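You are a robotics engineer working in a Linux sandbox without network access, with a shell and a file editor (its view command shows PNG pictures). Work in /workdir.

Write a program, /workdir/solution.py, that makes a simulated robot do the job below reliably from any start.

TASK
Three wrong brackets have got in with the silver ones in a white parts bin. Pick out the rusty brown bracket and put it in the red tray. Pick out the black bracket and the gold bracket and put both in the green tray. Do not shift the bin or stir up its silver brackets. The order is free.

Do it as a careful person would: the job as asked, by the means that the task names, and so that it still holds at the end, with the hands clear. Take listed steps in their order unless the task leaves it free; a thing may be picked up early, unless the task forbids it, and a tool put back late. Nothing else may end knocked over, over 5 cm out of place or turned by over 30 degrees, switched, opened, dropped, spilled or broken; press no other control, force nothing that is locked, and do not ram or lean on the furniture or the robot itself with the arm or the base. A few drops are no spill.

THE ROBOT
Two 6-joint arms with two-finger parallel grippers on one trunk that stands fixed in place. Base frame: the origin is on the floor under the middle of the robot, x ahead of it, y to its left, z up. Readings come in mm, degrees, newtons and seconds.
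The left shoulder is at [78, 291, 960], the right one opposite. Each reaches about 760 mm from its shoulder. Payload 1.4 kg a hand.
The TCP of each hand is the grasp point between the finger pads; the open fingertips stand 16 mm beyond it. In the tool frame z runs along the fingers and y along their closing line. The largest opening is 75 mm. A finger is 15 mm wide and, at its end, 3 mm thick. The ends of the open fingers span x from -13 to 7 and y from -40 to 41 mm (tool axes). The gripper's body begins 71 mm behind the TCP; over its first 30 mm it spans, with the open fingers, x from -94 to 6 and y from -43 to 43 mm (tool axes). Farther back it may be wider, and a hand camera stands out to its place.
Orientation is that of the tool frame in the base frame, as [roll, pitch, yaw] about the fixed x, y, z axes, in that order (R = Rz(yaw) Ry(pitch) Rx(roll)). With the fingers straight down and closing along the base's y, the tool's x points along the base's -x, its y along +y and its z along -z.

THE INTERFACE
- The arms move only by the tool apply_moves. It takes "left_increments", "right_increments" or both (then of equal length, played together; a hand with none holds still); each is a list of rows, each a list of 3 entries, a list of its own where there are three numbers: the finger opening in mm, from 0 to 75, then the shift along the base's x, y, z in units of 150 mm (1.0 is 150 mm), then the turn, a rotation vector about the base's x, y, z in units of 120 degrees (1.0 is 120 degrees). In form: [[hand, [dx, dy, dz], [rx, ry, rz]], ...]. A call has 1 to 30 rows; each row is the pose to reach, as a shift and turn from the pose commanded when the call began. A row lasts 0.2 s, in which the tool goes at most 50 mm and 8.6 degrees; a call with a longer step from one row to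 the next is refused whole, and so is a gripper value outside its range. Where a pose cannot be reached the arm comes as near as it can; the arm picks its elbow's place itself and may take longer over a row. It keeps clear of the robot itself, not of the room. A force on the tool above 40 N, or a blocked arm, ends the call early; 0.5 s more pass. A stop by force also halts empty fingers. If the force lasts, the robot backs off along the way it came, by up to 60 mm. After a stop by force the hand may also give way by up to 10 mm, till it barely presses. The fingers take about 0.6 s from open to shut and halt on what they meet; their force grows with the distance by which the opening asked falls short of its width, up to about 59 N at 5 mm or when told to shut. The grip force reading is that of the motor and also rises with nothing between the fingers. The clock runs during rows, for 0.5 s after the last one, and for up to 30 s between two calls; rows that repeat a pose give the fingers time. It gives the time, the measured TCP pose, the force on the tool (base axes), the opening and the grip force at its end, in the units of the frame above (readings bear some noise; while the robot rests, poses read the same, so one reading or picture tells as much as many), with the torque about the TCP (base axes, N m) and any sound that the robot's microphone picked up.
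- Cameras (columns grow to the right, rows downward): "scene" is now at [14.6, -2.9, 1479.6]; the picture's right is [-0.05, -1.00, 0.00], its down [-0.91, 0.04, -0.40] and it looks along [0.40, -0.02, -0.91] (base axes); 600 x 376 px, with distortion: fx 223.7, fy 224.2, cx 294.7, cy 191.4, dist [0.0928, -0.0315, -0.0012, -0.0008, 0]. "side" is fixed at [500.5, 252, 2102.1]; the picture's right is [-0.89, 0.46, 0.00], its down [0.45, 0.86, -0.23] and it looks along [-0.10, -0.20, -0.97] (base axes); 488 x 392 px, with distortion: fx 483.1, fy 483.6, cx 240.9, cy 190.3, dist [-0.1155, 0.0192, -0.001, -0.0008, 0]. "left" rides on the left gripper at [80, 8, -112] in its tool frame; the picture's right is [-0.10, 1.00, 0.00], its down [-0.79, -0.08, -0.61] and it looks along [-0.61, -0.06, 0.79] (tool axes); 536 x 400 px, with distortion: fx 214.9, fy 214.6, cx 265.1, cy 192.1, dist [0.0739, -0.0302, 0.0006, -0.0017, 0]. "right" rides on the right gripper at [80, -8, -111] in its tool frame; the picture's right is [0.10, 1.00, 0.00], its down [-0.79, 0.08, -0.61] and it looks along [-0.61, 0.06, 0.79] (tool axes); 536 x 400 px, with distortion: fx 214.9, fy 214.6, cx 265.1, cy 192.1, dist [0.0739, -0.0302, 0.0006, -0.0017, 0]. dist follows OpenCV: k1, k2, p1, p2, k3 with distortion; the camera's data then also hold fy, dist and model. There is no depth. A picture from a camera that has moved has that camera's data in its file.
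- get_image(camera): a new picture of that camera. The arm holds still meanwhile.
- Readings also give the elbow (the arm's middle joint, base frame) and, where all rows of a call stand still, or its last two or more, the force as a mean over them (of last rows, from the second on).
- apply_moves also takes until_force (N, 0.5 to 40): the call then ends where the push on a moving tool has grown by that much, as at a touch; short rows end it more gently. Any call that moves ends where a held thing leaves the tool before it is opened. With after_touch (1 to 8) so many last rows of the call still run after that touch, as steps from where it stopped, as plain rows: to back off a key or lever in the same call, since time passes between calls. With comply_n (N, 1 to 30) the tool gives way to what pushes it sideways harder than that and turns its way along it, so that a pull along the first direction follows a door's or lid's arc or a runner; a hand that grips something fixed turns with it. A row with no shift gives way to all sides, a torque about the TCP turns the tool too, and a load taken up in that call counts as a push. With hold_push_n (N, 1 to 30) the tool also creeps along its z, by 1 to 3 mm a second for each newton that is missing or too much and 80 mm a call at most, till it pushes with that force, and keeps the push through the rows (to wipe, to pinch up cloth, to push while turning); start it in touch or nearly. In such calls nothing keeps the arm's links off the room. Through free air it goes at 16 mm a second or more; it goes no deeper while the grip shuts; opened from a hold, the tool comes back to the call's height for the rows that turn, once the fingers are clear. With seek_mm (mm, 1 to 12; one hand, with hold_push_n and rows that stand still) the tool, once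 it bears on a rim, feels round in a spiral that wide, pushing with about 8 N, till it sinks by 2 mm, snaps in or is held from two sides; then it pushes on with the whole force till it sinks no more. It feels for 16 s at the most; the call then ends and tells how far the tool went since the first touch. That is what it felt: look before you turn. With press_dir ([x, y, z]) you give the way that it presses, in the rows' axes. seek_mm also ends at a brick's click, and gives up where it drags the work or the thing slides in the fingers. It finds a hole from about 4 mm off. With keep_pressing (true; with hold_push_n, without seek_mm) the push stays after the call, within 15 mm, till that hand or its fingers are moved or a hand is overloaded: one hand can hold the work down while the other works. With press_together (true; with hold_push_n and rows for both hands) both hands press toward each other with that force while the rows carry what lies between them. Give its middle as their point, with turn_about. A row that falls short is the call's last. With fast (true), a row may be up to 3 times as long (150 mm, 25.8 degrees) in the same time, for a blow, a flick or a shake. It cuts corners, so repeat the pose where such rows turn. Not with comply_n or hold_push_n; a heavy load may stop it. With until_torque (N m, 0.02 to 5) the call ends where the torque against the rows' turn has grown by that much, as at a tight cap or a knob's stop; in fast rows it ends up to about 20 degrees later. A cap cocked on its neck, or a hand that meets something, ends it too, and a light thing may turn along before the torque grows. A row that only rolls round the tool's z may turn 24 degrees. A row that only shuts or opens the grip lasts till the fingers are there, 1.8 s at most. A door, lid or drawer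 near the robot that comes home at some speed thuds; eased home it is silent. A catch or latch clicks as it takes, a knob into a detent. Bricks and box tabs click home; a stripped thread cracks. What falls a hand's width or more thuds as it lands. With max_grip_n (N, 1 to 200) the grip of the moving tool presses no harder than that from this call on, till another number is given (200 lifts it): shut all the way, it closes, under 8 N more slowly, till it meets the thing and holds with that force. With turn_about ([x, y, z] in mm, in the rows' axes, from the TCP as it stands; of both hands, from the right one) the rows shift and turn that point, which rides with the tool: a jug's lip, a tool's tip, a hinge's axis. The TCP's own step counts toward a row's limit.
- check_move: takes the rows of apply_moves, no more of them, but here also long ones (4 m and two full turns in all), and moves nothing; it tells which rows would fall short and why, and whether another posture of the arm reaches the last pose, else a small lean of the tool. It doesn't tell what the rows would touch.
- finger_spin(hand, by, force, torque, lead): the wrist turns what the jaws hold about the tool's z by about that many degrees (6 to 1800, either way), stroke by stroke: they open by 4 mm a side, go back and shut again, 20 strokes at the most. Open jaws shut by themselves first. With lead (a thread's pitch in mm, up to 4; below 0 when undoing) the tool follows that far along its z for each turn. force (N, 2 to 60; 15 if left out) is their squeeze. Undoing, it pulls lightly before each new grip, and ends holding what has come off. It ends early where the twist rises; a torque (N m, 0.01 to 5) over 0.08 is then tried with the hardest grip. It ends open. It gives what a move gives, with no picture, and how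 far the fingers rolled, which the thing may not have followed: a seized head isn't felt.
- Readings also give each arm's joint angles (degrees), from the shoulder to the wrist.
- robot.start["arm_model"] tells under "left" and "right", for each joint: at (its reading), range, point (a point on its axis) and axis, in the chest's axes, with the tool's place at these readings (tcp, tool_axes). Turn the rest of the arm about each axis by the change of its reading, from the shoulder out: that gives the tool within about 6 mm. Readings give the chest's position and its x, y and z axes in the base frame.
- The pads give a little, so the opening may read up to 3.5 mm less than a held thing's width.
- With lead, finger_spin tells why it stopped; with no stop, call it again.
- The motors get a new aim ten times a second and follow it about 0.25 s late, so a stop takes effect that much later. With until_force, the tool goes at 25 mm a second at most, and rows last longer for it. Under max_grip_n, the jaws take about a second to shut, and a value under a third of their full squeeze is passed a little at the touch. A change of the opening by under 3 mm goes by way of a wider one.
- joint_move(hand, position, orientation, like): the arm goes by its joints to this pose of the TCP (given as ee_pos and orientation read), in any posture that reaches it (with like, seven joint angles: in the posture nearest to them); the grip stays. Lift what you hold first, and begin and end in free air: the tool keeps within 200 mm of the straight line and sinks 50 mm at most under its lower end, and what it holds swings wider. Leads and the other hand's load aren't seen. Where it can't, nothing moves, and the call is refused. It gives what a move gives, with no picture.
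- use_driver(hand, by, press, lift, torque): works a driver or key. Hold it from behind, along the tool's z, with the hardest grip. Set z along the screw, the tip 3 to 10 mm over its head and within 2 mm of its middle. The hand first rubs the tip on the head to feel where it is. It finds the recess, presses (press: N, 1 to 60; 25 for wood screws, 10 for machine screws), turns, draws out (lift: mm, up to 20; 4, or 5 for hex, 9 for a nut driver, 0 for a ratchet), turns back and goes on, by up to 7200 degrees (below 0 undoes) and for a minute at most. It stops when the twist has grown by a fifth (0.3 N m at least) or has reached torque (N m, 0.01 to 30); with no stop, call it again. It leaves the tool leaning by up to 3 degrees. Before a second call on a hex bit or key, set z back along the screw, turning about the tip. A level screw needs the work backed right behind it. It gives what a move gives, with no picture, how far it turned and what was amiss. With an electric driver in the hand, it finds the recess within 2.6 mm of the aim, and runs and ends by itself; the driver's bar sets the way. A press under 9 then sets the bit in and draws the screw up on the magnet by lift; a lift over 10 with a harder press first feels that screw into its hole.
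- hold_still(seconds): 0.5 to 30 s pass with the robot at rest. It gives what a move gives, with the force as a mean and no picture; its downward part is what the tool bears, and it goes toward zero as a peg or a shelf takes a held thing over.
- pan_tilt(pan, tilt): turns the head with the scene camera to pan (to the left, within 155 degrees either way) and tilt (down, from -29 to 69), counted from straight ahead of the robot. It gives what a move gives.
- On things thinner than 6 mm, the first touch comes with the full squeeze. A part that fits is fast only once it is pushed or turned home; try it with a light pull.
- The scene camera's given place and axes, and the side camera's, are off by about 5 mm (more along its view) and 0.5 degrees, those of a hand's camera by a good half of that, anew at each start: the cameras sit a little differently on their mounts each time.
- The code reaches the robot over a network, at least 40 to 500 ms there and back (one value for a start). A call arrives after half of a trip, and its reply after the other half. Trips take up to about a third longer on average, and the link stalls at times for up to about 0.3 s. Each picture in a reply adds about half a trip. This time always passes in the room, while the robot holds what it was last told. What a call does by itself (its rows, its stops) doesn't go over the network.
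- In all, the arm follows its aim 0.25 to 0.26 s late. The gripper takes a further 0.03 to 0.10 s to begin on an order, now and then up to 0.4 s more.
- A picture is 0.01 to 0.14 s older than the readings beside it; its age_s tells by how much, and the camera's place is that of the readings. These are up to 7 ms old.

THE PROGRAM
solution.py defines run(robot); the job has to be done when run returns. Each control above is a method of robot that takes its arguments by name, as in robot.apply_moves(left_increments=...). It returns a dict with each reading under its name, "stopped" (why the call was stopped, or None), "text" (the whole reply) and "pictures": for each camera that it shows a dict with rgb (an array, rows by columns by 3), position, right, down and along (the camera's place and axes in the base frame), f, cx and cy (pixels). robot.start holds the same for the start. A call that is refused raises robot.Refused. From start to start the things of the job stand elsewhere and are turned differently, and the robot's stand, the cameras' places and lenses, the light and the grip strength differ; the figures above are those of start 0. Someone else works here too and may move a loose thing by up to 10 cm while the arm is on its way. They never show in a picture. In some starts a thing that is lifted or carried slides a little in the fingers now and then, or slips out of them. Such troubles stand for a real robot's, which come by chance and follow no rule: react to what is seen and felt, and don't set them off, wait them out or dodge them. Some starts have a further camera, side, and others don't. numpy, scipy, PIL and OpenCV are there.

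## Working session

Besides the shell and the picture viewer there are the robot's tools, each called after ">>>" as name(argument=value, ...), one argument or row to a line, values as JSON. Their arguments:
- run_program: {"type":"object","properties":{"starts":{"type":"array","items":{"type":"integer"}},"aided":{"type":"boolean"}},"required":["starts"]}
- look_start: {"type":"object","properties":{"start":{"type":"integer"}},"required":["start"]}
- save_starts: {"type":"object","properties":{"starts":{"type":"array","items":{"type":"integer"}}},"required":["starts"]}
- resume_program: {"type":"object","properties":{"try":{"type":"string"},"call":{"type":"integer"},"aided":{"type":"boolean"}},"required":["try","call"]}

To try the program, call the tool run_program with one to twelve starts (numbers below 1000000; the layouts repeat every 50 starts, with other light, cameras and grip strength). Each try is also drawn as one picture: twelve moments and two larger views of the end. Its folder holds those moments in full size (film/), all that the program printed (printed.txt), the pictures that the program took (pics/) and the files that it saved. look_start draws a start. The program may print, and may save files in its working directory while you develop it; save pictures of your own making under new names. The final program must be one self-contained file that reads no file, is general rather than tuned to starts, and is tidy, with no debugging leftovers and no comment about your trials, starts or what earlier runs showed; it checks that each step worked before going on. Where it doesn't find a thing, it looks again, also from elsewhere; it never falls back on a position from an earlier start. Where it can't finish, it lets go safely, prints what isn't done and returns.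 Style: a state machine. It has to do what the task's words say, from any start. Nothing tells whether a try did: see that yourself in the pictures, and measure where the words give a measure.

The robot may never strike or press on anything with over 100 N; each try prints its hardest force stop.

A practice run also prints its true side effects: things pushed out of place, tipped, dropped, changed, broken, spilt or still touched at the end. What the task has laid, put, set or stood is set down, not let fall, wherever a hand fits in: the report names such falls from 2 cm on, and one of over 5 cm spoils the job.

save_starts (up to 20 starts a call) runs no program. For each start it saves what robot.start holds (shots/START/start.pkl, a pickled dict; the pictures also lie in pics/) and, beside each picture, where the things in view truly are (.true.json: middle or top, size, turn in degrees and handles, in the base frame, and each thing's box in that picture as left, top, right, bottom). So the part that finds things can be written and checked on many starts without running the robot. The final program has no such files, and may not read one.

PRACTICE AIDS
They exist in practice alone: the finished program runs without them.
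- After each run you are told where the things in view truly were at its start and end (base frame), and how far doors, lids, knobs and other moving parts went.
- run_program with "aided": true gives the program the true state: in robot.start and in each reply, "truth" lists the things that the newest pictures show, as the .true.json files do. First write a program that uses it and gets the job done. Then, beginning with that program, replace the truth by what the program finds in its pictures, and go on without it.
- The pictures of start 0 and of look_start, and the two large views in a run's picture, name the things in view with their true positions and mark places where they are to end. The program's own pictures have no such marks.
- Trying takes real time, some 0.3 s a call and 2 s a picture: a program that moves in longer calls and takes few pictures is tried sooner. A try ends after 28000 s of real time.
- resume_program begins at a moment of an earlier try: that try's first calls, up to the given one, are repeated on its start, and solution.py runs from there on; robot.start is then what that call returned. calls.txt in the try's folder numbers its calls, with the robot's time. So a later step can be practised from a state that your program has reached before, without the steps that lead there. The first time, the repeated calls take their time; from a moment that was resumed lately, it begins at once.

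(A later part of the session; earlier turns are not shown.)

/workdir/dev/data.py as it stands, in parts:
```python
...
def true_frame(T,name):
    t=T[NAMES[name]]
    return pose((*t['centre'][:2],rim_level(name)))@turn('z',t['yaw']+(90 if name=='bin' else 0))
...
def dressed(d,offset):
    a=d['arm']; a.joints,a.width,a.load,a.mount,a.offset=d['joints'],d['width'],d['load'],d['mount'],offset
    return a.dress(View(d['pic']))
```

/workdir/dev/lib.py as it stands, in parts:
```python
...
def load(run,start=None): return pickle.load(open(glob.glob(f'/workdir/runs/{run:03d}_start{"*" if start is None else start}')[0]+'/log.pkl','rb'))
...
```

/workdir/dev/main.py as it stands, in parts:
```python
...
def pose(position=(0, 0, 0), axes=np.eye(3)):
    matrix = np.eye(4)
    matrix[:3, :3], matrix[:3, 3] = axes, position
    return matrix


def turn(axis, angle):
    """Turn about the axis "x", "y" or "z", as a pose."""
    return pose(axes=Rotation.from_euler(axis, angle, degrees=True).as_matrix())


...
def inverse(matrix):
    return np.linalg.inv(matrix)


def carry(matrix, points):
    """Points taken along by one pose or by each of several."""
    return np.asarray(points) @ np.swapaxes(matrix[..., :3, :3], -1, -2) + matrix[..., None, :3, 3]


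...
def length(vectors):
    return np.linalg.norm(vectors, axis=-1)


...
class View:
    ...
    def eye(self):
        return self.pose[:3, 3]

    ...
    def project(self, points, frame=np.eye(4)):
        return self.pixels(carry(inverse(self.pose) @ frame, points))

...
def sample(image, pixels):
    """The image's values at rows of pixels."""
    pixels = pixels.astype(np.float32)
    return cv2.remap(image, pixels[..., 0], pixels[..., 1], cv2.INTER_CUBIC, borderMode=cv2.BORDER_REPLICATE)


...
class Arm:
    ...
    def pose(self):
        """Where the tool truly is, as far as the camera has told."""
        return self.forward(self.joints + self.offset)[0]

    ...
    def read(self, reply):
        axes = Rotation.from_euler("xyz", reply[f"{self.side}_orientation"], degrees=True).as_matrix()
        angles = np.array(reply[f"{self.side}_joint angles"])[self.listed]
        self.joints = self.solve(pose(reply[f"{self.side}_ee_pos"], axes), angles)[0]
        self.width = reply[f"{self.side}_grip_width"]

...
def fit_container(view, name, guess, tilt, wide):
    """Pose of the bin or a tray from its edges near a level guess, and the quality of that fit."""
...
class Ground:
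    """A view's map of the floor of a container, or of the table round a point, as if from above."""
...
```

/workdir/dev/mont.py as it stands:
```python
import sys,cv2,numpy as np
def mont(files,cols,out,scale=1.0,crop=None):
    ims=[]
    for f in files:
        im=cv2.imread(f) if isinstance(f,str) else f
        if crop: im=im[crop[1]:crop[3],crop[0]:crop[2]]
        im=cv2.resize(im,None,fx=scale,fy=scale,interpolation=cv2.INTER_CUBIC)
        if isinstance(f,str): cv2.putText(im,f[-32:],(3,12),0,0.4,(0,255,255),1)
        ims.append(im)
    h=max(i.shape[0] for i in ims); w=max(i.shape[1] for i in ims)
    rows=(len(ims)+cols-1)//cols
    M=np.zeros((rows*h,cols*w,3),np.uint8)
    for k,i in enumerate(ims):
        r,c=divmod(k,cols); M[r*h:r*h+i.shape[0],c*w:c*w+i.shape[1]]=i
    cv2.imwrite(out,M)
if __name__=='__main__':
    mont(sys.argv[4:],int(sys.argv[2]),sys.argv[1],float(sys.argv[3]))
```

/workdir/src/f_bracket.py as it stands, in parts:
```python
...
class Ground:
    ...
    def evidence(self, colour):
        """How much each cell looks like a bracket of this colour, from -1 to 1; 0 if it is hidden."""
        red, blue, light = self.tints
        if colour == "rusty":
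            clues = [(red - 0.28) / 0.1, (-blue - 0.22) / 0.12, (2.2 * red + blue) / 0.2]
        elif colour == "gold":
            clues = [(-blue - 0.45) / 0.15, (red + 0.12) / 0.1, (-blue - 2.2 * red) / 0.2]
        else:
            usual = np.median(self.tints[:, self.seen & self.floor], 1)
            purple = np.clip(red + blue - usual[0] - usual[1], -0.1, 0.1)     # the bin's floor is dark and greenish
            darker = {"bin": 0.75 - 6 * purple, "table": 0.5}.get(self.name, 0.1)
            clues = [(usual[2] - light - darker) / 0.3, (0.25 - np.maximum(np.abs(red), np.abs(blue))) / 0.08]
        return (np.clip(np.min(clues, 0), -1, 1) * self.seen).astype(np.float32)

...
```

```bash
cd /workdir; cat src/g_plan.py src/h_job.py src/z_dev.py
```

```text
# ------------------------------------------------------------------------------------ planning

CLEAR_Z = TABLE_Z + BIN.height + 24     # hands travel and look from above this level
HOVER = 11.0                            # last stop above a grip, with the fingertips over the bracket


def wall_gaps(tools, points, places):
    """How near the points of each tool pose come to a wall of the bin or a tray."""
    gaps = [SHAPES[name].wall_gap(carry(inverse(frame) @ tools, points)).min(-1) for name, frame in places.items()]
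    return np.min(gaps + [np.full(len(tools), 50.0)], 0)


def plan_look(arm, points, distances, within=None, earlier=(), yaw=None):
    """A tool pose from which the hand camera shows these points best, or None.

    Within names a container and its pose, whose walls may hide the points. Earlier camera places
    are shunned, so that a second look is a different one.
    """
    middle = points.mean(0)
    bearing = arm.bearing(middle)
    tools = []
    for lean, spin in grid(range(-10, 41, 10), range(-75, 76, 15)):
        camera = turn("z", bearing) @ turn("y", -lean) @ turn("z", spin) @ DOWN @ arm.mount
        for distance, above in grid(distances, np.radians((16, 23, 30))):
            aside = pose((0, distance * np.sin(above), -distance * np.cos(above)))
            tools.append(pose(middle, camera[:3, :3]) @ aside @ inverse(arm.mount))
    tools = np.array(tools)
    tools = tools[lowest(tools, arm.extent()) > CLEAR_Z]
    tools = tools[arm.reaches(tools)] if len(tools) else tools
    if not len(tools):
        return None
    cameras = tools @ arm.mount
    eyes = cameras[:, :3, 3]
    lens = arm.dress(arm.lens)
    shown = lens.sees(lens.pixels(carry(inverse(cameras), points)), border=15)
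    if within is not None:
        shape, to_local = within[0], inverse(within[1])
        shown &= shape.shows(carry(to_local, points), carry(to_local, eyes)[:, None])
    rays = eyes - middle
    merit = shown.mean(1) + 0.3 * rays[:, 2] / length(rays) - length(rays) / 1000
    forward = -tools[:, :2, 0] + tools[:, :2, 2]
    merit -= np.abs((np.degrees(np.arctan2(forward[:, 1], forward[:, 0]))
                     - (bearing if yaw is None else yaw) + 180) % 360 - 180) / 500
    for eye in earlier:
        merit -= 0.5 * np.clip(1 - length(eyes - eye) / 90, 0, 1)
    return tools[merit.argmax()]


@dataclass
class Grip:
    """How to take a bracket: the tool's pose in the bracket's frame, and the fingers' opening."""
    relative: np.ndarray
    opening: float
    merit: float


def plan_grip(arm, bracket, places, others=()):
    """The best grip across a bracket's web that this arm reaches and that clears the walls, or None."""
    upright = abs(bracket[2, 2]) > abs(bracket[2, 1])
    across = bracket[:3, 1 if upright else 2]
    bottom = lowest(bracket, BRACKET.reshape(-1, 3))
    best = None
    for opening in (23.0, 19.0):
        fingers, tools, costs = finger_points(opening), [], []
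        for flip, tilt, roll in grid((-90, 90), range(-10, 46, 5), (0, -10, 10, -20, 20)):
            facing = turn("z", heading(across) + flip)
            tool = facing @ turn("x", roll) @ turn("y", -tilt) @ DOWN
            tip = carry(tool, [[FINGER_FRONT if tilt >= 0 else FINGER_BACK[1][-1], 0, FINGER_TIP]])[0]
            for ahead in (-3, -6, 1):
                spot = bracket[:3, 3] + ahead * facing[:3, 0] - tip
                tools.append(pose((*spot[:2], bottom + 1.8 - lowest(tool, fingers)), tool[:3, :3]))
                costs.append(abs(tilt - 20) / 10 + abs(roll) / 3 + abs(ahead + 3) / 3 + (23 - opening) / 4)
        tools = np.array(tools)
        gaps = wall_gaps(tools, hand_points(opening), places)
        for other in others:
            distances = length(carry(tools, fingers[fingers[:, 2] > 2])[:, :, None] - other)
            gaps = np.minimum(gaps, distances.min((1, 2)) + 1)
        merits = 2 * np.minimum(gaps, 3) - costs
        merits[(gaps < 0) | ~arm.reaches(tools) | ~arm.reaches(raised(tools, 35))] = -np.inf
        if merits.max() > (-np.inf if best is None else best.merit):
            best = Grip(inverse(bracket) @ tools[merits.argmax()], opening, merits.max())
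    return best


def plan_release(arm, grip, bracket, name, places, spots):
    """Tool pose, in the tray's frame, that sets the held bracket down at one of these spots, or None.

    The bracket's pose is the one it was picked up in: it is set down as nearly so as the arm can.
    """
    tray, load = places[name], inverse(grip.relative)
    held = pose(axes=(bracket @ grip.relative)[:3, :3])
    held = turn("z", -heading(held[:3, 1]) + 90) @ held
    points = np.concatenate([hand_points(grip.opening), carry(load, BRACKET.reshape(-1, 3))])
    tools, costs = [], []
    for spot in carry(tray, spots):
        bearing = arm.bearing(spot)
        for yaw, lean in grid(range(-60, 61, 15), range(-20, 31, 5)):
            tool = turn("z", bearing + yaw) @ turn("y", -lean) @ held
            position = spot - (tool @ load)[:3, 3]
            tools.append(pose((*position[:2], spot[2] + 3.0 - lowest(tool, points)), tool[:3, :3]))
            costs.append(abs(yaw) / 30 + abs(lean) / 3)
    tools = np.array(tools)
    gaps = wall_gaps(tools, points, places)
    merits = np.minimum(gaps, 9) - costs
    merits[(gaps < 2) | ~arm.reaches(tools) | ~arm.reaches(raised(tools, 30))] = -np.inf
    return inverse(tray) @ tools[merits.argmax()] if merits.max() > -np.inf else None


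# ------------------------------------------------------------------------------------- the job

class Job:
    """The state machine: each state is a method that returns the next one, or None at the end."""

    def __init__(self, robot):
        self.robot = robot
        self.arms = [Arm(robot, side) for side in ("left", "right")]
        self.arm = None                     # the arm at work; the other one is parked
        self.places = {}                    # poses of the bin and the trays
        self.brackets = {}                  # where each bracket was last seen: container and pose in it
        self.sorted, self.attempts = set(), dict.fromkeys(DESTINATION, 0)
        self.colour = self.grip = None      # the bracket being worked on
        self.front = robot.start["head pan, tilt"][0]

    def run(self):
        state = self.survey
        while state is not None:
            state = state()

    # States

    def survey(self):
        """Find the bin and both trays."""
        for arm in self.arms:
            self.park(arm)
        centre = carry(turn("z", self.front), [[450, 0, TABLE_Z]])[0]
        view = self.head_view(centre)
        for name in ("red", "green"):
            tray = spot_tray(view, name)
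            if tray is not None:
                self.places[name] = tray
        for rough in spot_bins(view, centre, 350):
            self.places["bin"] = rough
            return self.choose
        return self.finish

    def choose(self):
        """Take on the next bracket, with the arm that is best placed for its tray."""
        waiting = [colour for colour in DESTINATION if colour not in self.sorted and self.attempts[colour] < 3]
        if not waiting:
            return self.finish
        self.colour = waiting[0]
        self.attempts[self.colour] += 1
        ends = [self.places[name][:2, 3] for name in ("bin", DESTINATION[self.colour]) if name in self.places]
        self.use(min(self.arms, key=lambda arm: (length(np.array(ends) - arm.points[0, :2]) ** 6).sum()))
        return self.inspect

    def inspect(self):
        """Look into the bin for the bracket."""
        self.arm.set_opening(23)
        if not self.arm.aligned:
            self.look_into("bin", (260, 300))
        view = self.look_into("bin")
        if view is None:
            return self.choose
        for colour in DESTINATION:
            bracket = find_bracket(view, colour, "bin", self.places["bin"])
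            if bracket is not None and colour not in self.sorted:
                self.brackets[colour] = ("bin", inverse(self.places["bin"]) @ bracket)
        return self.pick if self.colour in self.brackets else self.choose

    def pick(self):
        """Lower the fingers round the bracket, close them and lift it."""
        arm, (name, relative) = self.arm, self.brackets[self.colour]
        self.grip = plan_grip(arm, self.places[name] @ relative, self.places)
        if self.grip is None:
            return self.choose
        goal = relative @ self.grip.relative
        arm.set_opening(self.grip.opening)
        self.travel(raised(self.places[name] @ goal, 33))
        self.measure(arm.look(), name)
        if not (self.steer(name, goal, HOVER, (3, 1.4, 4)) and self.steer(name, goal, 0, (4, 2.5, 2))):
            self.rise()
            return self.choose
        arm.set_opening(0)
        arm.load = inverse(self.grip.relative)
        print("closed", arm.width)
        self.rise()
        print("lifted", arm.width)
        return self.deliver if arm.width > 4 else self.drop

    def drop(self):
        self.arm.load = None
        print("dropped", self.colour)
        self.rise()
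        self.arm.set_opening(23)
        self.arm.look()
        self.look_into("bin")
        self.look_into(DESTINATION[self.colour])
        self.attempts[self.colour] = 9
        return self.choose

    def deliver(self):
        """Carry the bracket to its tray and set it down there."""
        arm, name = self.arm, DESTINATION[self.colour]
        if self.look_into(name) is None or arm.width < 4:
            return self.drop
        along = {"rusty": 0, "black": -19, "gold": 19}[self.colour]
        source, relative = self.brackets[self.colour]
        goal = plan_release(arm, self.grip, self.places[source] @ relative, name, self.places,
                            [[along, 0, -TRAY.depth]])
        self.travel(raised(self.places[name] @ goal, 36))
        self.steer(name, goal, 36, (3, 3, 5))
        if arm.width < 4:
            return self.drop
        arm.move(self.places[name] @ goal, pace=8, learn=False)
        self.measure(arm.look(), name)
        print("set", difference(arm.pose, self.places[name] @ goal), arm.width)
        arm.set_opening(self.grip.opening)
        arm.load = None
        self.rise()
        self.look_into(name)
        self.sorted.add(self.colour)
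        return self.choose

    def finish(self):
        self.use(None)
        self.head_view(self.places["bin"][:3, 3])
        for colour in DESTINATION:
            if colour not in self.sorted:
                print(f"Not done: the {colour} bracket is not in the {DESTINATION[colour]} tray.")

    # Moves

    def use(self, arm):
        if self.arm is not None and self.arm is not arm:
            self.rise()
            self.park(self.arm)
        self.arm = arm

    def park(self, arm):
        """Fold an arm back, high and to its own side of the work."""
        work = carry(turn("z", self.front), [[450, 0, 0]])[0]
        bearing = arm.bearing(work) + (50 if arm.side == "left" else -50)
        arm.move(pose((*arm.points[0, :2], TABLE_Z + 240)) @ turn("z", bearing) @ pose((220, 0, 0)) @ DOWN)

    def rise(self):
        """Lift the hand straight up to the travel level."""
        missing = CLEAR_Z - lowest(self.arm.pose, self.arm.extent())
        return missing < 2 or self.arm.move(raised(self.arm.pose, missing), pace=15)

    def travel(self, target):
        """Go to a pose by way of the travel level."""
        above = raised(target, max(CLEAR_Z - lowest(target, self.arm.extent()), 0))
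        return self.rise() and self.arm.move(above, target)

    def steer(self, name, goal, height, tolerance):
        """Bring the tool to a height over a goal in a container, checking by camera."""
        for _ in range(4):
            self.arm.move(raised(self.places[name] @ goal, height), pace=8)
            if not self.measure(self.arm.look(), name):
                return False
            error = difference(self.arm.pose, raised(self.places[name] @ goal, height))
            print("steer", name, height, error)
            if (np.abs(error[:3] @ turn('z', heading(self.arm.pose[:3, 1]) - 90)[:3, :3]) < tolerance).all():
                return True
        return False

    # Looks

    def head_view(self, point):
        """A picture from the head, turned toward a point."""
        head = self.robot.start["pictures"]["scene"]["position"]
        tilt = np.degrees(np.arctan2(head[2] - point[2], length(point[:2])))
        self.robot.pan_tilt(pan=heading(point), tilt=float(np.clip(tilt, 30, 68)))
        return View(self.robot.get_image(camera="scene")["pictures"]["scene"])

    def measure(self, view, name):
        """Update a container's place, and the arm's offsets, from a hand camera's view."""
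        arm = self.arm
        frame = measure_container(view, name, self.places.get(name), 1.0 if arm.aligned else 5.0)
        if frame is None:
            return False
        self.places[name] = arm.align(frame, rim_level(name))
        arm.dress(view)
        return True

    def look_into(self, name, distances=(130, 150, 175, 200), earlier=()):
        """Take the hand camera over a container and measure it; gives the view, or None."""
        shape, frame = SHAPES[name], self.places[name]
        floor = grid(np.linspace(-1, 1, 7), np.linspace(-1, 1, 7), (1,)) * (*shape.floor, 4 - shape.depth)
        points = carry(frame, np.concatenate([floor, around(rectangle(shape.outer, 0.1), 12)[0]]))
        yaw = self.arm.bearing(frame[:3, 3])
        if name == "bin":
            yaw += (heading(frame[:3, 0]) - self.front + 45) % 90 - 45 + self.front - yaw
        target = plan_look(self.arm, points, distances, (shape, frame), earlier, yaw)
        if target is None or not self.travel(target):
            return None
        view = self.arm.look()
        if self.arm.load is None and len(self.arm.finger_views) < 3:
            self.arm.calibrate(view)
            self.arm.dress(view)
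        return view if self.measure(view, name) else None


def run(robot):
    Job(robot).run()


# ================================================================= development harness
import pickle, traceback, time
np.set_printoptions(precision=2, suppress=True, linewidth=200, floatmode="fixed")
LOG, TRUTH = [], {}


class Proxy:
    def __init__(self, robot):
        self.robot, self.start, self.Refused = robot, robot.start, robot.Refused
        LOG.append(dict(call="start", r=self.start)); self.note(self.start)

    def note(self, r):
        for t in r.get("truth") or []:
            if t["name"] != "steel bracket" and t["centre"][0] < 900: TRUTH[t["name"]] = t

    def __getattr__(self, name):
        def call(**kw):
            r = getattr(self.robot, name)(**kw)
            LOG.append(dict(call=name, kw=kw, r=r)); self.note(r)
            if r.get("stopped") or any("reach" in k for k in r): print("  !!", len(LOG) - 1, name, r.get("stopped"), [(k, r[k]) for k in r if "reach" in k], r["text"][:300])
            return r
        return call


def _wrap_state(name):
    f = getattr(Job, name)
    def g(self):
        clock = [e["r"]["clock"] for e in LOG if "clock" in e["r"]][-1]
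        print(f"[{len(LOG)} t={clock}] {name} {self.colour} {self.arm and self.arm.side}")
        return f(self)
    setattr(Job, name, g)


for _n in ("survey", "choose", "inspect", "pick", "drop", "deliver", "confirm", "search", "review", "finish"):
    if hasattr(Job, _n): _wrap_state(_n)

_measure = Job.measure
def _m(self, view, name):
    before = self.places.get(name)
    ok = _measure(self, view, name)
    LOG[-1].setdefault("seen", []).append(dict(name=name, ok=ok, side=self.arm.side, view_pose=view.pose.copy(), frame=self.places.get(name), covered=np.packbits(view.covered),
        mount=self.arm.mount, tool=self.arm.pose, offset=self.arm.offset.copy(), width=self.arm.width, colour=self.colour, load=self.arm.load, truth=dict(TRUTH)))
    if ok and before is not None:
        q = fit_container(view, name, self.places[name], (2,), 1)[1]
        print(f"    {len(LOG)-1} {name} q={q:.2f} moved", difference(self.places[name], before)[[0, 1, 5]], "offset", self.arm.offset)
    elif not ok: print(f"    {len(LOG)-1} {name} NOT MEASURED")
    return ok
Job.measure = _m

if STUB:
    def find_bracket(view, colour, name, frame):
        b = TRUTH["white parts bin"]; t = TRUTH[{"rusty": "rusty bracket", "black": "black bracket", "gold": "yellow zinc bracket"}[colour]]
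        B = pose((*b["centre"][:2], 846)) @ turn("z", b["yaw"] + 90)
        if B[:3, 0] @ frame[:3, 0] < -0.7: B = B @ turn("z", 180)
        if B[:3, 0] @ frame[:3, 0] < 0.7: print("bin axes differ from truth"); B = B @ turn("z", 90 * np.sign(B[:3, 1] @ frame[:3, 0]))
        rel = inverse(B) @ pose((*t["centre"][:2], 824.5)) @ turn("z", t["yaw"])
        return frame @ rel if length(rel[:2, 3]) < 70 else None


def run(robot):
    try:
        job = Job(Proxy(robot)); job.run()
        print("lags", [(a.lag[1], a.lag[-1]) for a in job.arms])
    except Exception:
        print(traceback.format_exc())
    pickle.dump(LOG, open("log.pkl", "wb"))
```

```bash
cd /workdir; cat dev/lib.py dev/data.py dev/show.py; cat dev/t19.py; ls runs; ls runs/010_start2 | head -20; ls dev
```

```text
import glob, os, sys, pickle, json
import numpy as np
np.set_printoptions(precision=2,suppress=True,linewidth=220,floatmode='fixed')
_src=''.join(open(f).read() for f in sorted(glob.glob('/workdir/src/[a-y]_*.py')))
open('/workdir/dev/main.py','w').write(_src)
sys.path.insert(0,'/workdir/dev')
from main import *
import main
from mont import mont
class Fake:
    def __init__(s,start): s.start=start
def shot(n): return pickle.load(open(f'/workdir/shots/{n}/start.pkl','rb'))
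def load(run,start=None): return pickle.load(open(glob.glob(f'/workdir/runs/{run:03d}_start{"*" if start is None else start}')[0]+'/log.pkl','rb'))
def view_of(e,k=-1):
    v=View(list(e['r']['pictures'].values())[0])
    if e.get('seen'):
        s=e['seen'][k]; v.pose=s['view_pose']; v.covered=np.unpackbits(s['covered'])[:v.grey.size].reshape(v.grey.shape)
    return v
def draw(v,name=None,frame=None,scale=2,label='',gamma=1.0):
    im=cv2.resize((255*(v.rgb[...,::-1]/255)**gamma).astype(np.uint8),None,fx=scale,fy=scale,interpolation=cv2.INTER_CUBIC)
    if name:
        P=(bin_outline if name=='bin' else tray_outline)(carry(inverse(frame),[v.eye])[0])[0]
        uv=v.project(P,frame)
        for u,s in zip(uv,v.sees(uv)): cv2.circle(im,tuple(((u+.5)*scale-.5).round().astype(int)),1,(255,0,255) if s else (255,255,0),-1)
    cv2.putText(im,label,(3,16),0,.6,(0,0,255),2)
    return im
from lib import *
NAMES={'bin':'white parts bin','red':'reject tray','green':'pass tray'}
def true_frame(T,name):
    t=T[NAMES[name]]
    return pose((*t['centre'][:2],rim_level(name)))@turn('z',t['yaw']+(90 if name=='bin' else 0))
def views(run,start):
    """hand views with readings"""
    L=load(run,start); A={h:Arm(Fake(L[0]['r']),h) for h in ('left','right')}; out=[]; last=L[0]['r']; T={}
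    for i,e in enumerate(L):
        if 'clock' in e['r'] and 'left_ee_pos' in e['r']: last=e['r']
        for t in e['r'].get('truth') or []:
            if t['name']!='steel bracket' and t['centre'][0]<900: T[t['name']]=t
        if e.get('seen'):
            s=e['seen'][-1]; a=A[s['side']]; a.read(last)
            out.append(dict(run=run,start=start,i=i,name=s['name'],side=s['side'],joints=a.joints.copy(),width=a.width,load=s['load'],mount=s['mount'],pic=e['r']['pictures'][s['side']],T=dict(T),arm=a,offset=s['offset'],colour=s['colour']))
    return out
def dressed(d,offset):
    a=d['arm']; a.joints,a.width,a.load,a.mount,a.offset=d['joints'],d['width'],d['load'],d['mount'],offset
    return a.dress(View(d['pic']))
from lib import *
# show.py run:start:i,i,i ...
ims=[]
for a in sys.argv[3:]:
    run,st,idx=a.split(':'); L=load(int(run),int(st))
    for i in idx.split(','):
        e=L[int(i)]; s=(e.get('seen') or [dict(name=None,frame=None)])[-1]
        ims.append(draw(view_of(e),s['name'] if s['frame'] is not None else None,s['frame'],2,f"{st}:{i}",gamma=.8))
mont(ims,int(sys.argv[1]),'/workdir/view/a.png',float(sys.argv[2]))
from data import *
import time
from multiprocessing import Pool
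res=pickle.load(open('dev/ds.pkl','rb'))
TN={'rusty':'rusty bracket','black':'black bracket','gold':'yellow zinc bracket'}
def job(key):
    out=[]
    for d in res[key]:
        if d['q']>.72:
            v=dressed(d,d['o'][:6]); name=d['name']; f=fit_container(v,name,d['arm'].pose@d['rel'],1,False)[0]; eye=carry(inverse(f),[v.eye])[0]
            if eye[2]<95: continue
            G=Ground(v,name,f,50)
            for c,tn in TN.items():
                t=d['T'][tn]; B=inverse(true_frame(d['T'],name))@pose(t['centre'])@turn('z',t['yaw'])
                there=length(B[:2,3])<60 and B[2,3]<-12 and not (d['load'] is not None and d['colour']==c)
                G.last=None; t0=time.time(); r=G.find(c); t0=time.time()-t0
                fill=G.last[1] if G.last else -1
                lie=[i for i,l in enumerate(LIES) if l is G.last[3]][0] if G.last else -1
                e=None
                if r is not None and there: e=np.r_[(r[:2,3]-B[:2,3])@B[:2,:2],(heading(r[:3,0])-heading(B[:3,0])+180)%360-180]
                out.append((key[1],d['i'],name,c,there,r is not None,fill,lie,e,eye[2],t0))
    return out
if __name__=='__main__':
    cv2.setNumThreads(1)
    R=sum(Pool(2).map(job,list(res),1),[])
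    for place in ('bin','tray'):
      for c in TN:
        S=[r for r in R if r[3]==c and (r[2]=='bin')==(place=='bin')]
        P=[r for r in S if r[4]]; N=[r for r in S if not r[4]]
        E=np.array([r[8] for r in P if r[8] is not None]); flip=np.abs(E[:,2])>90; E[:,2]=(E[:,2]+90)%180-90
        print(place,c,'present',len(P),'found',len(E),'fill',np.percentile([r[6] for r in P],[0,10,50]),'absent',len(N),'maxfill',round(max([r[6] for r in N]),2),'err',E.mean(0),E.std(0),np.abs(E).max(0),'flips',flip.sum(),'lies',np.bincount([r[7] for r in P if r[5]]))
    print('miss',[(r[0],r[1],r[3],round(float(r[6]),2)) for r in R if r[4] and not r[5]]); print('false',[(r[0],r[1],r[3],round(float(r[6]),2)) for r in R if r[5] and not r[4]])
    print('big',[(r[0],r[1],r[3],r[7],r[8].round(1).tolist()) for r in R if r[8] is not None and (abs(r[8][1])>1.5 or abs(r[8][0])>3 or abs((r[8][2]+90)%180-90)>7)])
    print(np.mean([r[-1] for r in R]))
004_start0
005_start0
006_start0
007_start0
008_start0
009_start0
009_start7
010_start1
010_start12
010_start15
010_start2
010_start3
010_start39
010_start5
010_start8
calls.txt
film
film.png
log.pkl
pics
printed.txt
solution.py
an1.py
an2.py
an3.py
an4.py
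an5.py
an6.py
binviews.pkl
data.py
ds.pkl
fing.pkl
kin.py
lib.py
main.py
mont.py
probe_head.py
show.py
t10.py
t11.py
t12.py
t13.py
t14.py
t15.py
t16.py
t17.py
t18.py
t19.py
t2.py
t3.py
t4.py
t5.py
t6.py
t7.py
t8.py
t9.py
truths.py
v0.py
```

View /workdir/start0/pics/000_scene.png

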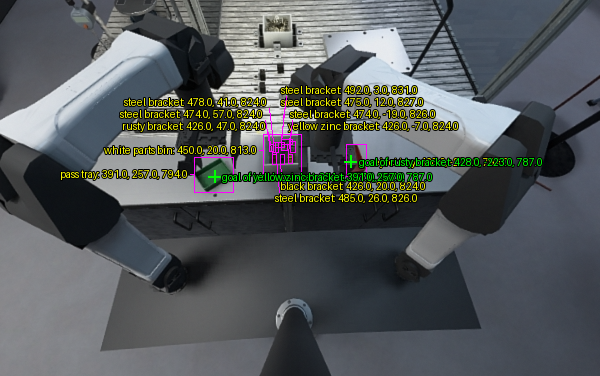

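View /workdir/runs/010_start39/film.png

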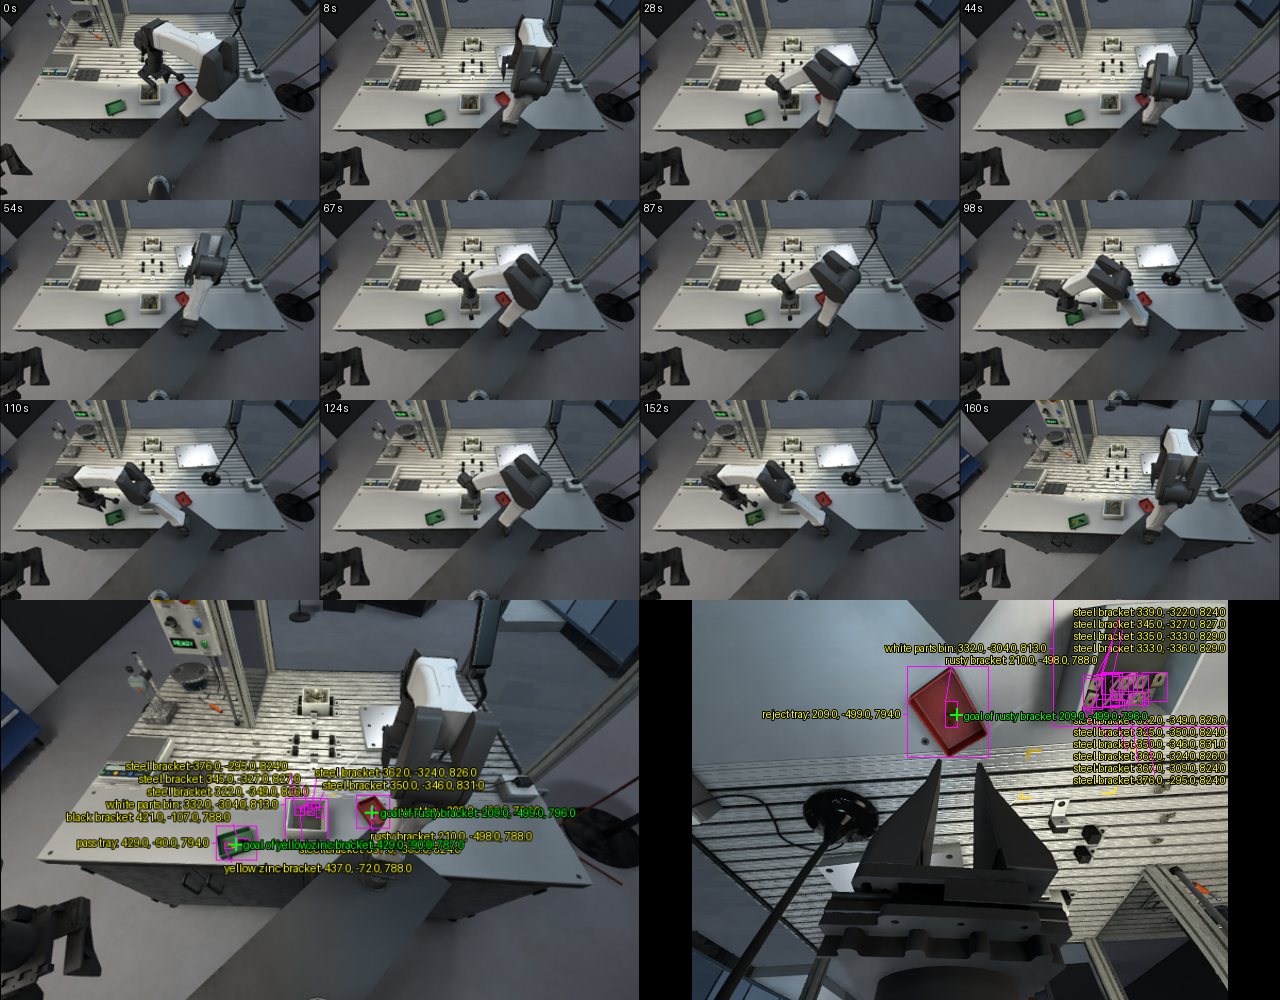

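```bash
cd /workdir; cat dev/truths.py; python - <<'E'
import json,glob
for n in range(50):
    T={}
    for f in glob.glob(f'shots/{n}/pics/*.true.json')+glob.glob(f'shots/{n}/*.true.json'):
        d=json.load(open(f))
        for t in (d if isinstance(d,list) else d.get('things',d)):
            if t['centre'][0]<900: T[t['name']]=t
    import pickle
    s=pickle.load(open(f'shots/{n}/start.pkl','rb'))
    g=lambda k:(f"({T[k]['centre'][0]:.0f},{T[k]['centre'][1]:.0f},{T[k]['yaw']:.0f})" if k in T else '-')
    print(n,g('white parts bin'),'G',g('pass tray'),'R',g('reject tray'),s['head pan, tilt'],'side' in s['pictures'], [round(x) for x in s['chest position']])
E
```

```text
import json,glob,sys,pickle,os
def truth(n):
    out=[]
    for f in glob.glob(f'/workdir/shots/{n}/pics/*.true.json'):
        for t in json.load(open(f))['things']:
            k=(t['name'],tuple(t['centre']))
            if k not in [(a['name'],tuple(a['centre'])) for a in out]: out.append(t)
    return out
if __name__=='__main__':
  for n in sorted(int(x) for x in os.listdir('/workdir/shots')):
    T=truth(n); s=pickle.load(open(f'/workdir/shots/{n}/start.pkl','rb'))
    print(n, list(s['pictures']), s['left_ee_pos'], s['right_ee_pos'], s['head pan, tilt'], s['chest position'])
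    for t in sorted(T,key=lambda t:t['name']):
        if t['name']!='steel bracket': print('   ',t['name'],t['centre'],t['size'],t['yaw'],t['tilt'],t['foot_top_z'])
0 (450,20,-90) G (391,257,125) R (428,-223,8) [-2.8, 66.1] True [0, 0, 960]
1 (450,70,-90) G (466,313,-46) R (511,-165,83) [22.8, 46.7] True [0, 0, 960]
2 (500,-30,-90) G (529,153,12) R (491,-188,51) [-13.4, 50.3] True [0, 0, 960]
3 (450,70,-90) G (439,355,162) R (390,-174,156) [13.0, 50.4] True [0, 0, 960]
4 (450,20,-90) G (379,201,-144) R (479,-135,-130) [-2.5, 53.5] True [0, 0, 960]
5 (550,20,-90) G (642,174,-35) R (448,-213,-150) [11.0, 62.0] True [0, 0, 960]
6 (450,20,-90) G (470,308,102) R (437,-139,-73) [16.5, 58.5] True [0, 0, 960]
7 (500,20,-90) G (494,182,-174) R (461,-119,-101) [6.1, 65.4] True [0, 0, 960]
8 (550,20,-90) G (471,257,136) R (474,-217,-113) [10.6, 45.4] True [0, 0, 960]
9 (450,70,-90) G (474,277,-167) R (517,-186,112) [18.3, 55.1] True [0, 0, 960]
10 (550,20,-90) G (536,272,178) R (466,-232,113) [-13.5, 48.4] True [0, 0, 960]
11 (450,20,-90) G (473,290,110) R (495,-135,-76) [6.0, 52.2] True [0, 0, 960]
12 (450,70,-90) G (423,289,112) R (493,-125,21) [2.0, 55.6] True [0, 0, 960]
13 (500,20,-90) G (552,163,-86) R (460,-170,40) [-1.0, 53.7] True [0, 0, 960]
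14 (450,-30,-90) G (563,113,-43) R (458,-242,90) [7.0, 43.3] True [0, 0, 960]
15 (500,70,-90) G (563,270,68) R (453,-74,-115) [15.4, 54.2] True [0, 0, 960]
16 (450,70,-90) G (401,321,2) R (537,-88,127) [-2.9, 51.6] True [0, 0, 960]
17 (500,-30,-90) G (517,120,-47) R (434,-252,48) [-8.2, 66.9] True [0, 0, 960]
18 (500,-30,-90) G (434,174,-1) R (446,-211,124) [-8.7, 58.9] True [0, 0, 960]
19 (450,20,-90) G (481,247,6) R (498,-259,173) [13.3, 52.6] True [0, 0, 960]
20 (450,20,-90) G (501,253,32) R (362,-201,145) [1.1, 56.1] True [0, 0, 960]
21 (450,20,-90) G (359,172,-30) R (432,-196,-37) [7.4, 53.6] True [0, 0, 960]
22 (400,20,-90) G (411,211,41) R (473,-183,-26) [-9.6, 68.8] True [0, 0, 960]
23 (450,20,-90) G (397,228,-6) R (434,-147,-172) [18.2, 68.8] True [0, 0, 960]
24 (450,20,-90) G (342,258,-173) R (566,-203,-7) [2.0, 68.8] True [0, 0, 960]
25 (450,20,-90) G (355,175,18) R (504,-188,-56) [1.4, 54.8] True [0, 0, 960]
26 (450,70,-90) G (406,311,53) R (360,-89,-164) [4.1, 66.6] True [0, 0, 960]
27 (500,70,-90) G (413,273,-130) R (459,-188,-166) [-10.3, 61.8] True [0, 0, 960]
28 (304,332,-45) G (136,537,-118) R (409,93,132) [45.5, 68.8] True [0, 0, 960]
29 (450,20,-90) G (478,270,98) R (392,-160,70) [3.0, 60.9] True [0, 0, 960]
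30 (450,20,-90) G (386,165,-67) R (393,-242,100) [-2.5, 68.8] True [0, 0, 960]
31 (450,20,-90) G (512,217,-52) R (380,-209,-64) [-14.8, 68.5] True [0, 0, 960]
32 (450,-30,-90) G (507,190,115) R (370,-204,108) [5.8, 60.0] True [0, 0, 960]
33 (400,20,-90) G (431,298,38) R (489,-203,1) [6.2, 48.0] True [0, 0, 960]
34 (500,-30,-90) G (522,152,-146) R (496,-262,-62) [12.1, 57.7] True [0, 0, 960]
35 (450,70,-90) G (384,214,-107) R (428,-143,91) [11.9, 68.8] True [0, 0, 960]
36 (450,20,-90) G (507,235,94) R (392,-241,-171) [13.7, 67.0] True [0, 0, 960]
37 (400,20,-90) G (385,279,30) R (305,-116,155) [31.2, 61.2] True [0, 0, 960]
38 (400,-30,-90) G (453,127,52) R (495,-192,-105) [6.6, 60.7] True [0, 0, 960]
39 (332,-304,-135) G (429,-90,68) R (209,-499,-16) [-45.0, 61.5] True [0, 0, 960]
40 (450,20,-90) G (486,214,-38) R (350,-147,-143) [8.3, 54.1] True [0, 0, 960]
41 (500,20,-90) G (449,249,91) R (398,-206,132) [2.5, 67.2] True [0, 0, 960]
42 (450,20,-90) G (390,226,-100) R (555,-195,-66) [0.7, 56.9] True [0, 0, 960]
43 (500,70,-90) G (524,304,5) R (488,-122,118) [2.0, 55.8] True [0, 0, 960]
44 (400,70,-90) G (459,212,67) R (312,-167,-113) [16.7, 68.8] True [0, 0, 960]
45 (500,20,-90) G (549,215,148) R (423,-138,-75) [-8.6, 54.3] True [0, 0, 960]
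46 (500,20,-90) G (429,175,75) R (458,-153,56) [-0.6, 65.6] True [0, 0, 960]
47 (450,20,-90) G (401,228,-28) R (392,-120,149) [-12.3, 68.3] True [0, 0, 960]
48 (450,20,-90) G (500,247,-140) R (451,-205,-151) [-6.0, 55.2] True [0, 0, 960]
49 (450,-30,-90) G (357,168,-133) R (469,-257,0) [-17.9, 62.0] True [0, 0, 960]
```

```bash
cd /workdir; export OMP_NUM_THREADS=1 OPENBLAS_NUM_THREADS=1; cat > dev/t20.py <<'E'
from data import *
res=pickle.load(open('dev/ds.pkl','rb'))
ims=[]; keep=[]
for key in res:
    for d in res[key]:
        if d['q']>.72 and d['name']=='green' and d['load'] is None:
            v=dressed(d,d['o'][:6]); name=d['name']; f=fit_container(v,name,d['arm'].pose@d['rel'],1,False)[0]; eye=carry(inverse(f),[v.eye])[0]
            if eye[2]<95: continue
            t=d['T']['black bracket']; B=inverse(true_frame(d['T'],name))@pose(t['centre'])@turn('z',t['yaw'])
            if length(B[:2,3])>60: continue
            G=Ground(v,name,f,50); px=v.project(G.cells,f)
            rgb=np.clip(sample(v.rgb,px),0,255); rgb=(255*(rgb/255)**.7).astype(np.uint8)[...,::-1]
            r,b,l=G.tints; u=np.median(G.tints[:,G.seen&G.floor],1)
            g=lambda x:cv2.cvtColor(np.clip(x*127+128,0,255).astype(np.uint8),cv2.COLOR_GRAY2BGR)
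            s=np.s_[45:-45,30:-30]
            im=np.hstack([rgb[s],g((r-u[0])/.8)[s],g((b-u[1])/.8)[s],g((l-u[2])/1.5)[s]])
            cv2.putText(im,f"{key[1]}:{d['i']} {u.round(2)}",(2,10),0,.4,(0,0,255),1); ims.append(im)
print(len(ims)); mont(ims[:16],2,'/workdir/view/a.png',1.1)
E
python dev/t20.py
```

```text
18
```

View /workdir/view/a.png

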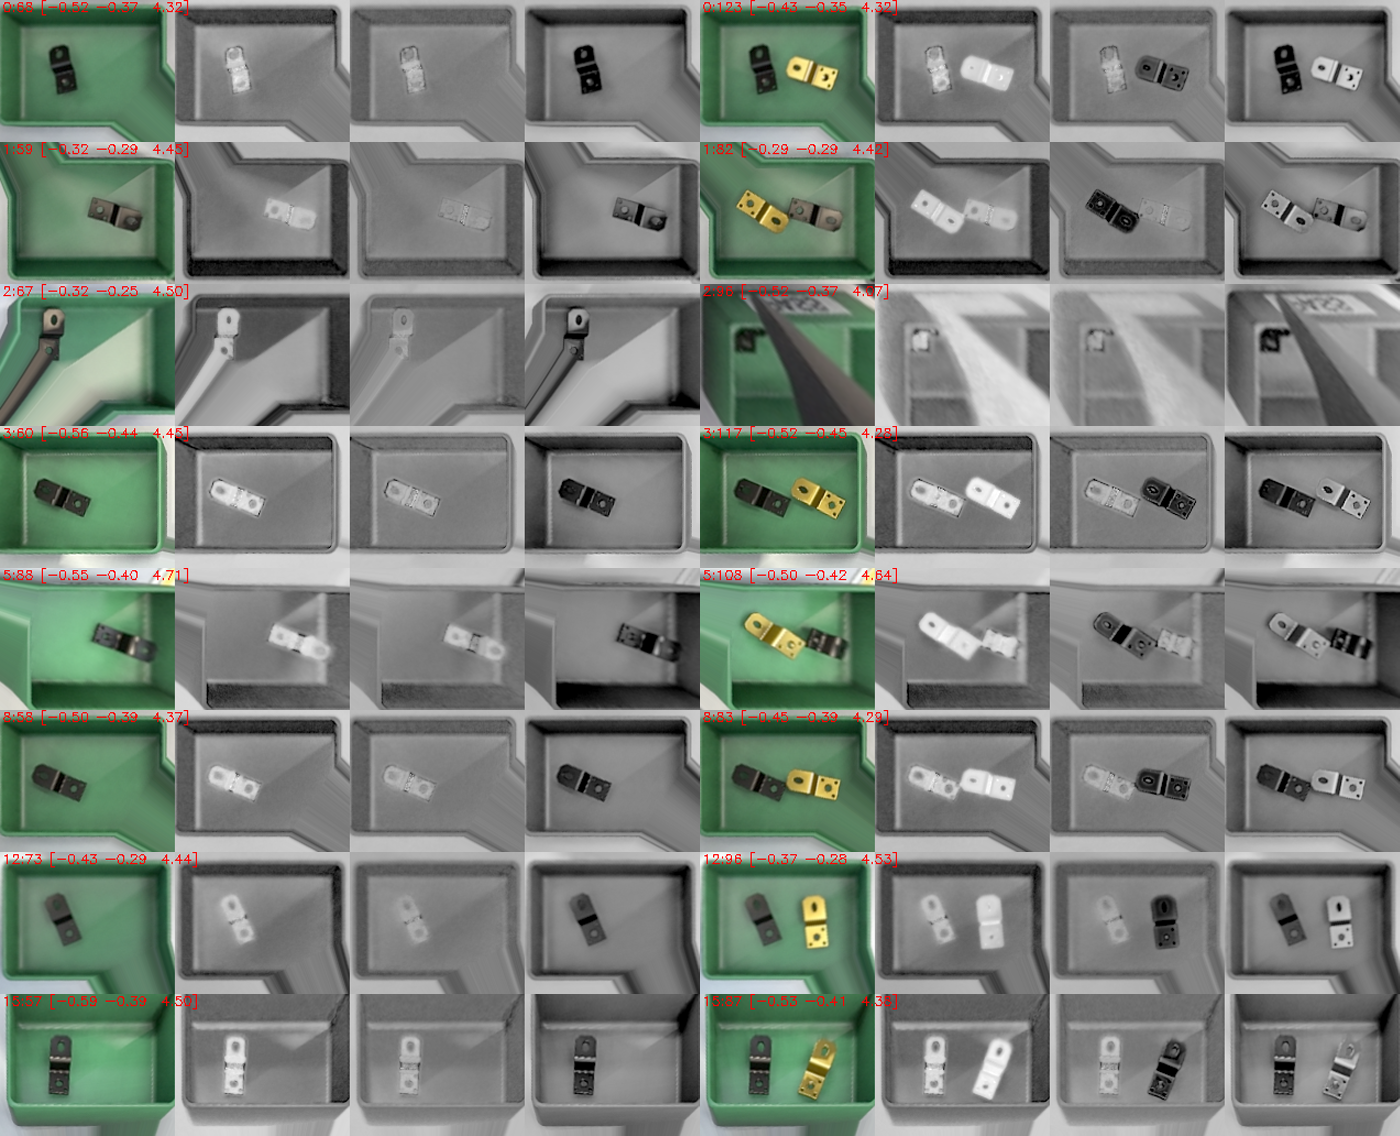

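```bash
cd /workdir; export OMP_NUM_THREADS=1 OPENBLAS_NUM_THREADS=1; cp -r src src_old3; python - <<'E'
import re
p='src/f_bracket.py'; s=open(p).read()
old=s[s.index("        else:\n            usual = np.median"):s.index("        return (np.clip(np.min(clues")]
new='''        else:
            redder, bluer, lighter = self.tints - np.median(self.tints[:, self.seen & self.floor], 1)[:, None, None]
            clues = [(0.3 - np.abs(red)) / 0.08, (blue + 0.42) / 0.1, (0.25 - blue) / 0.08]
            if self.name == "bin":      # its floor is dark too, but greenish
                clues.append((6 * np.clip(redder + bluer, -0.1, 0.1) - lighter - 0.75) / 0.3)
            elif self.name == "table":
                clues.append((-lighter - 0.5) / 0.3)
            else:
                clues += [(redder * (1 if self.name == "green" else -1) - 0.16) / 0.08, -lighter / 0.15]
'''
open(p,'w').write(s.replace(old,new))
E
nohup python dev/t19.py > view/t19.txt 2>&1 &
sleep 3; python - <<'E'
import pickle
s=pickle.load(open('/workdir/shots/0/start.pkl','rb'))
print(s['arm_model']['left'])
print([k for k in s])
E
```

```text
{'at': [26.76, 8.74, 0.0, 85.05, 85.75, 90.25, 26.63], 'range': [[-148.0, 173.0], [-88.0, 118.0], [0.0, 0.0], [2.0, 175.0], [-88.0, 88.0], [2.0, 178.0], [-118.0, 118.0]], 'point': [[60.0, 300.0, -40.9], [77.8, 291.0, 0.0], [77.8, 291.0, 0.0], [113.7, 272.9, 260.9], [335.5, 161.0, 304.6], [371.3, 143.0, 230.9], [336.4, 160.8, 195.3]], 'axis': [[0.0, 0.0, -1.0], [0.4503, 0.8929, 0.0], [0.0, 0.0, 0.0], [0.4503, 0.8929, 0.0], [0.4503, 0.8929, 0.0], [0.8929, -0.4503, 0.008], [-0.0091, -0.0003, 1.0]], 'slides': [False, False, False, False, False, False, False], 'tcp': [293.6, 160.9, 63.9], 'tool_axes': [[-1.0, 0.0023, -0.0091], [0.0023, 1.0, 0.0004], [0.0091, 0.0003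, -1.0]]}
['stopped', 'text', 'clock', 'left_ee_pos', 'left_orientation', 'left_contact_force', 'left_torque', 'left_grip_width', 'left_grip_force', 'left_joint angles', 'left_elbow', 'right_ee_pos', 'right_orientation', 'right_contact_force', 'right_torque', 'right_grip_width', 'right_grip_force', 'right_joint angles', 'right_elbow', 'chest position', 'chest axes', 'head pan, tilt', 'pictures', 'arm_model']
```

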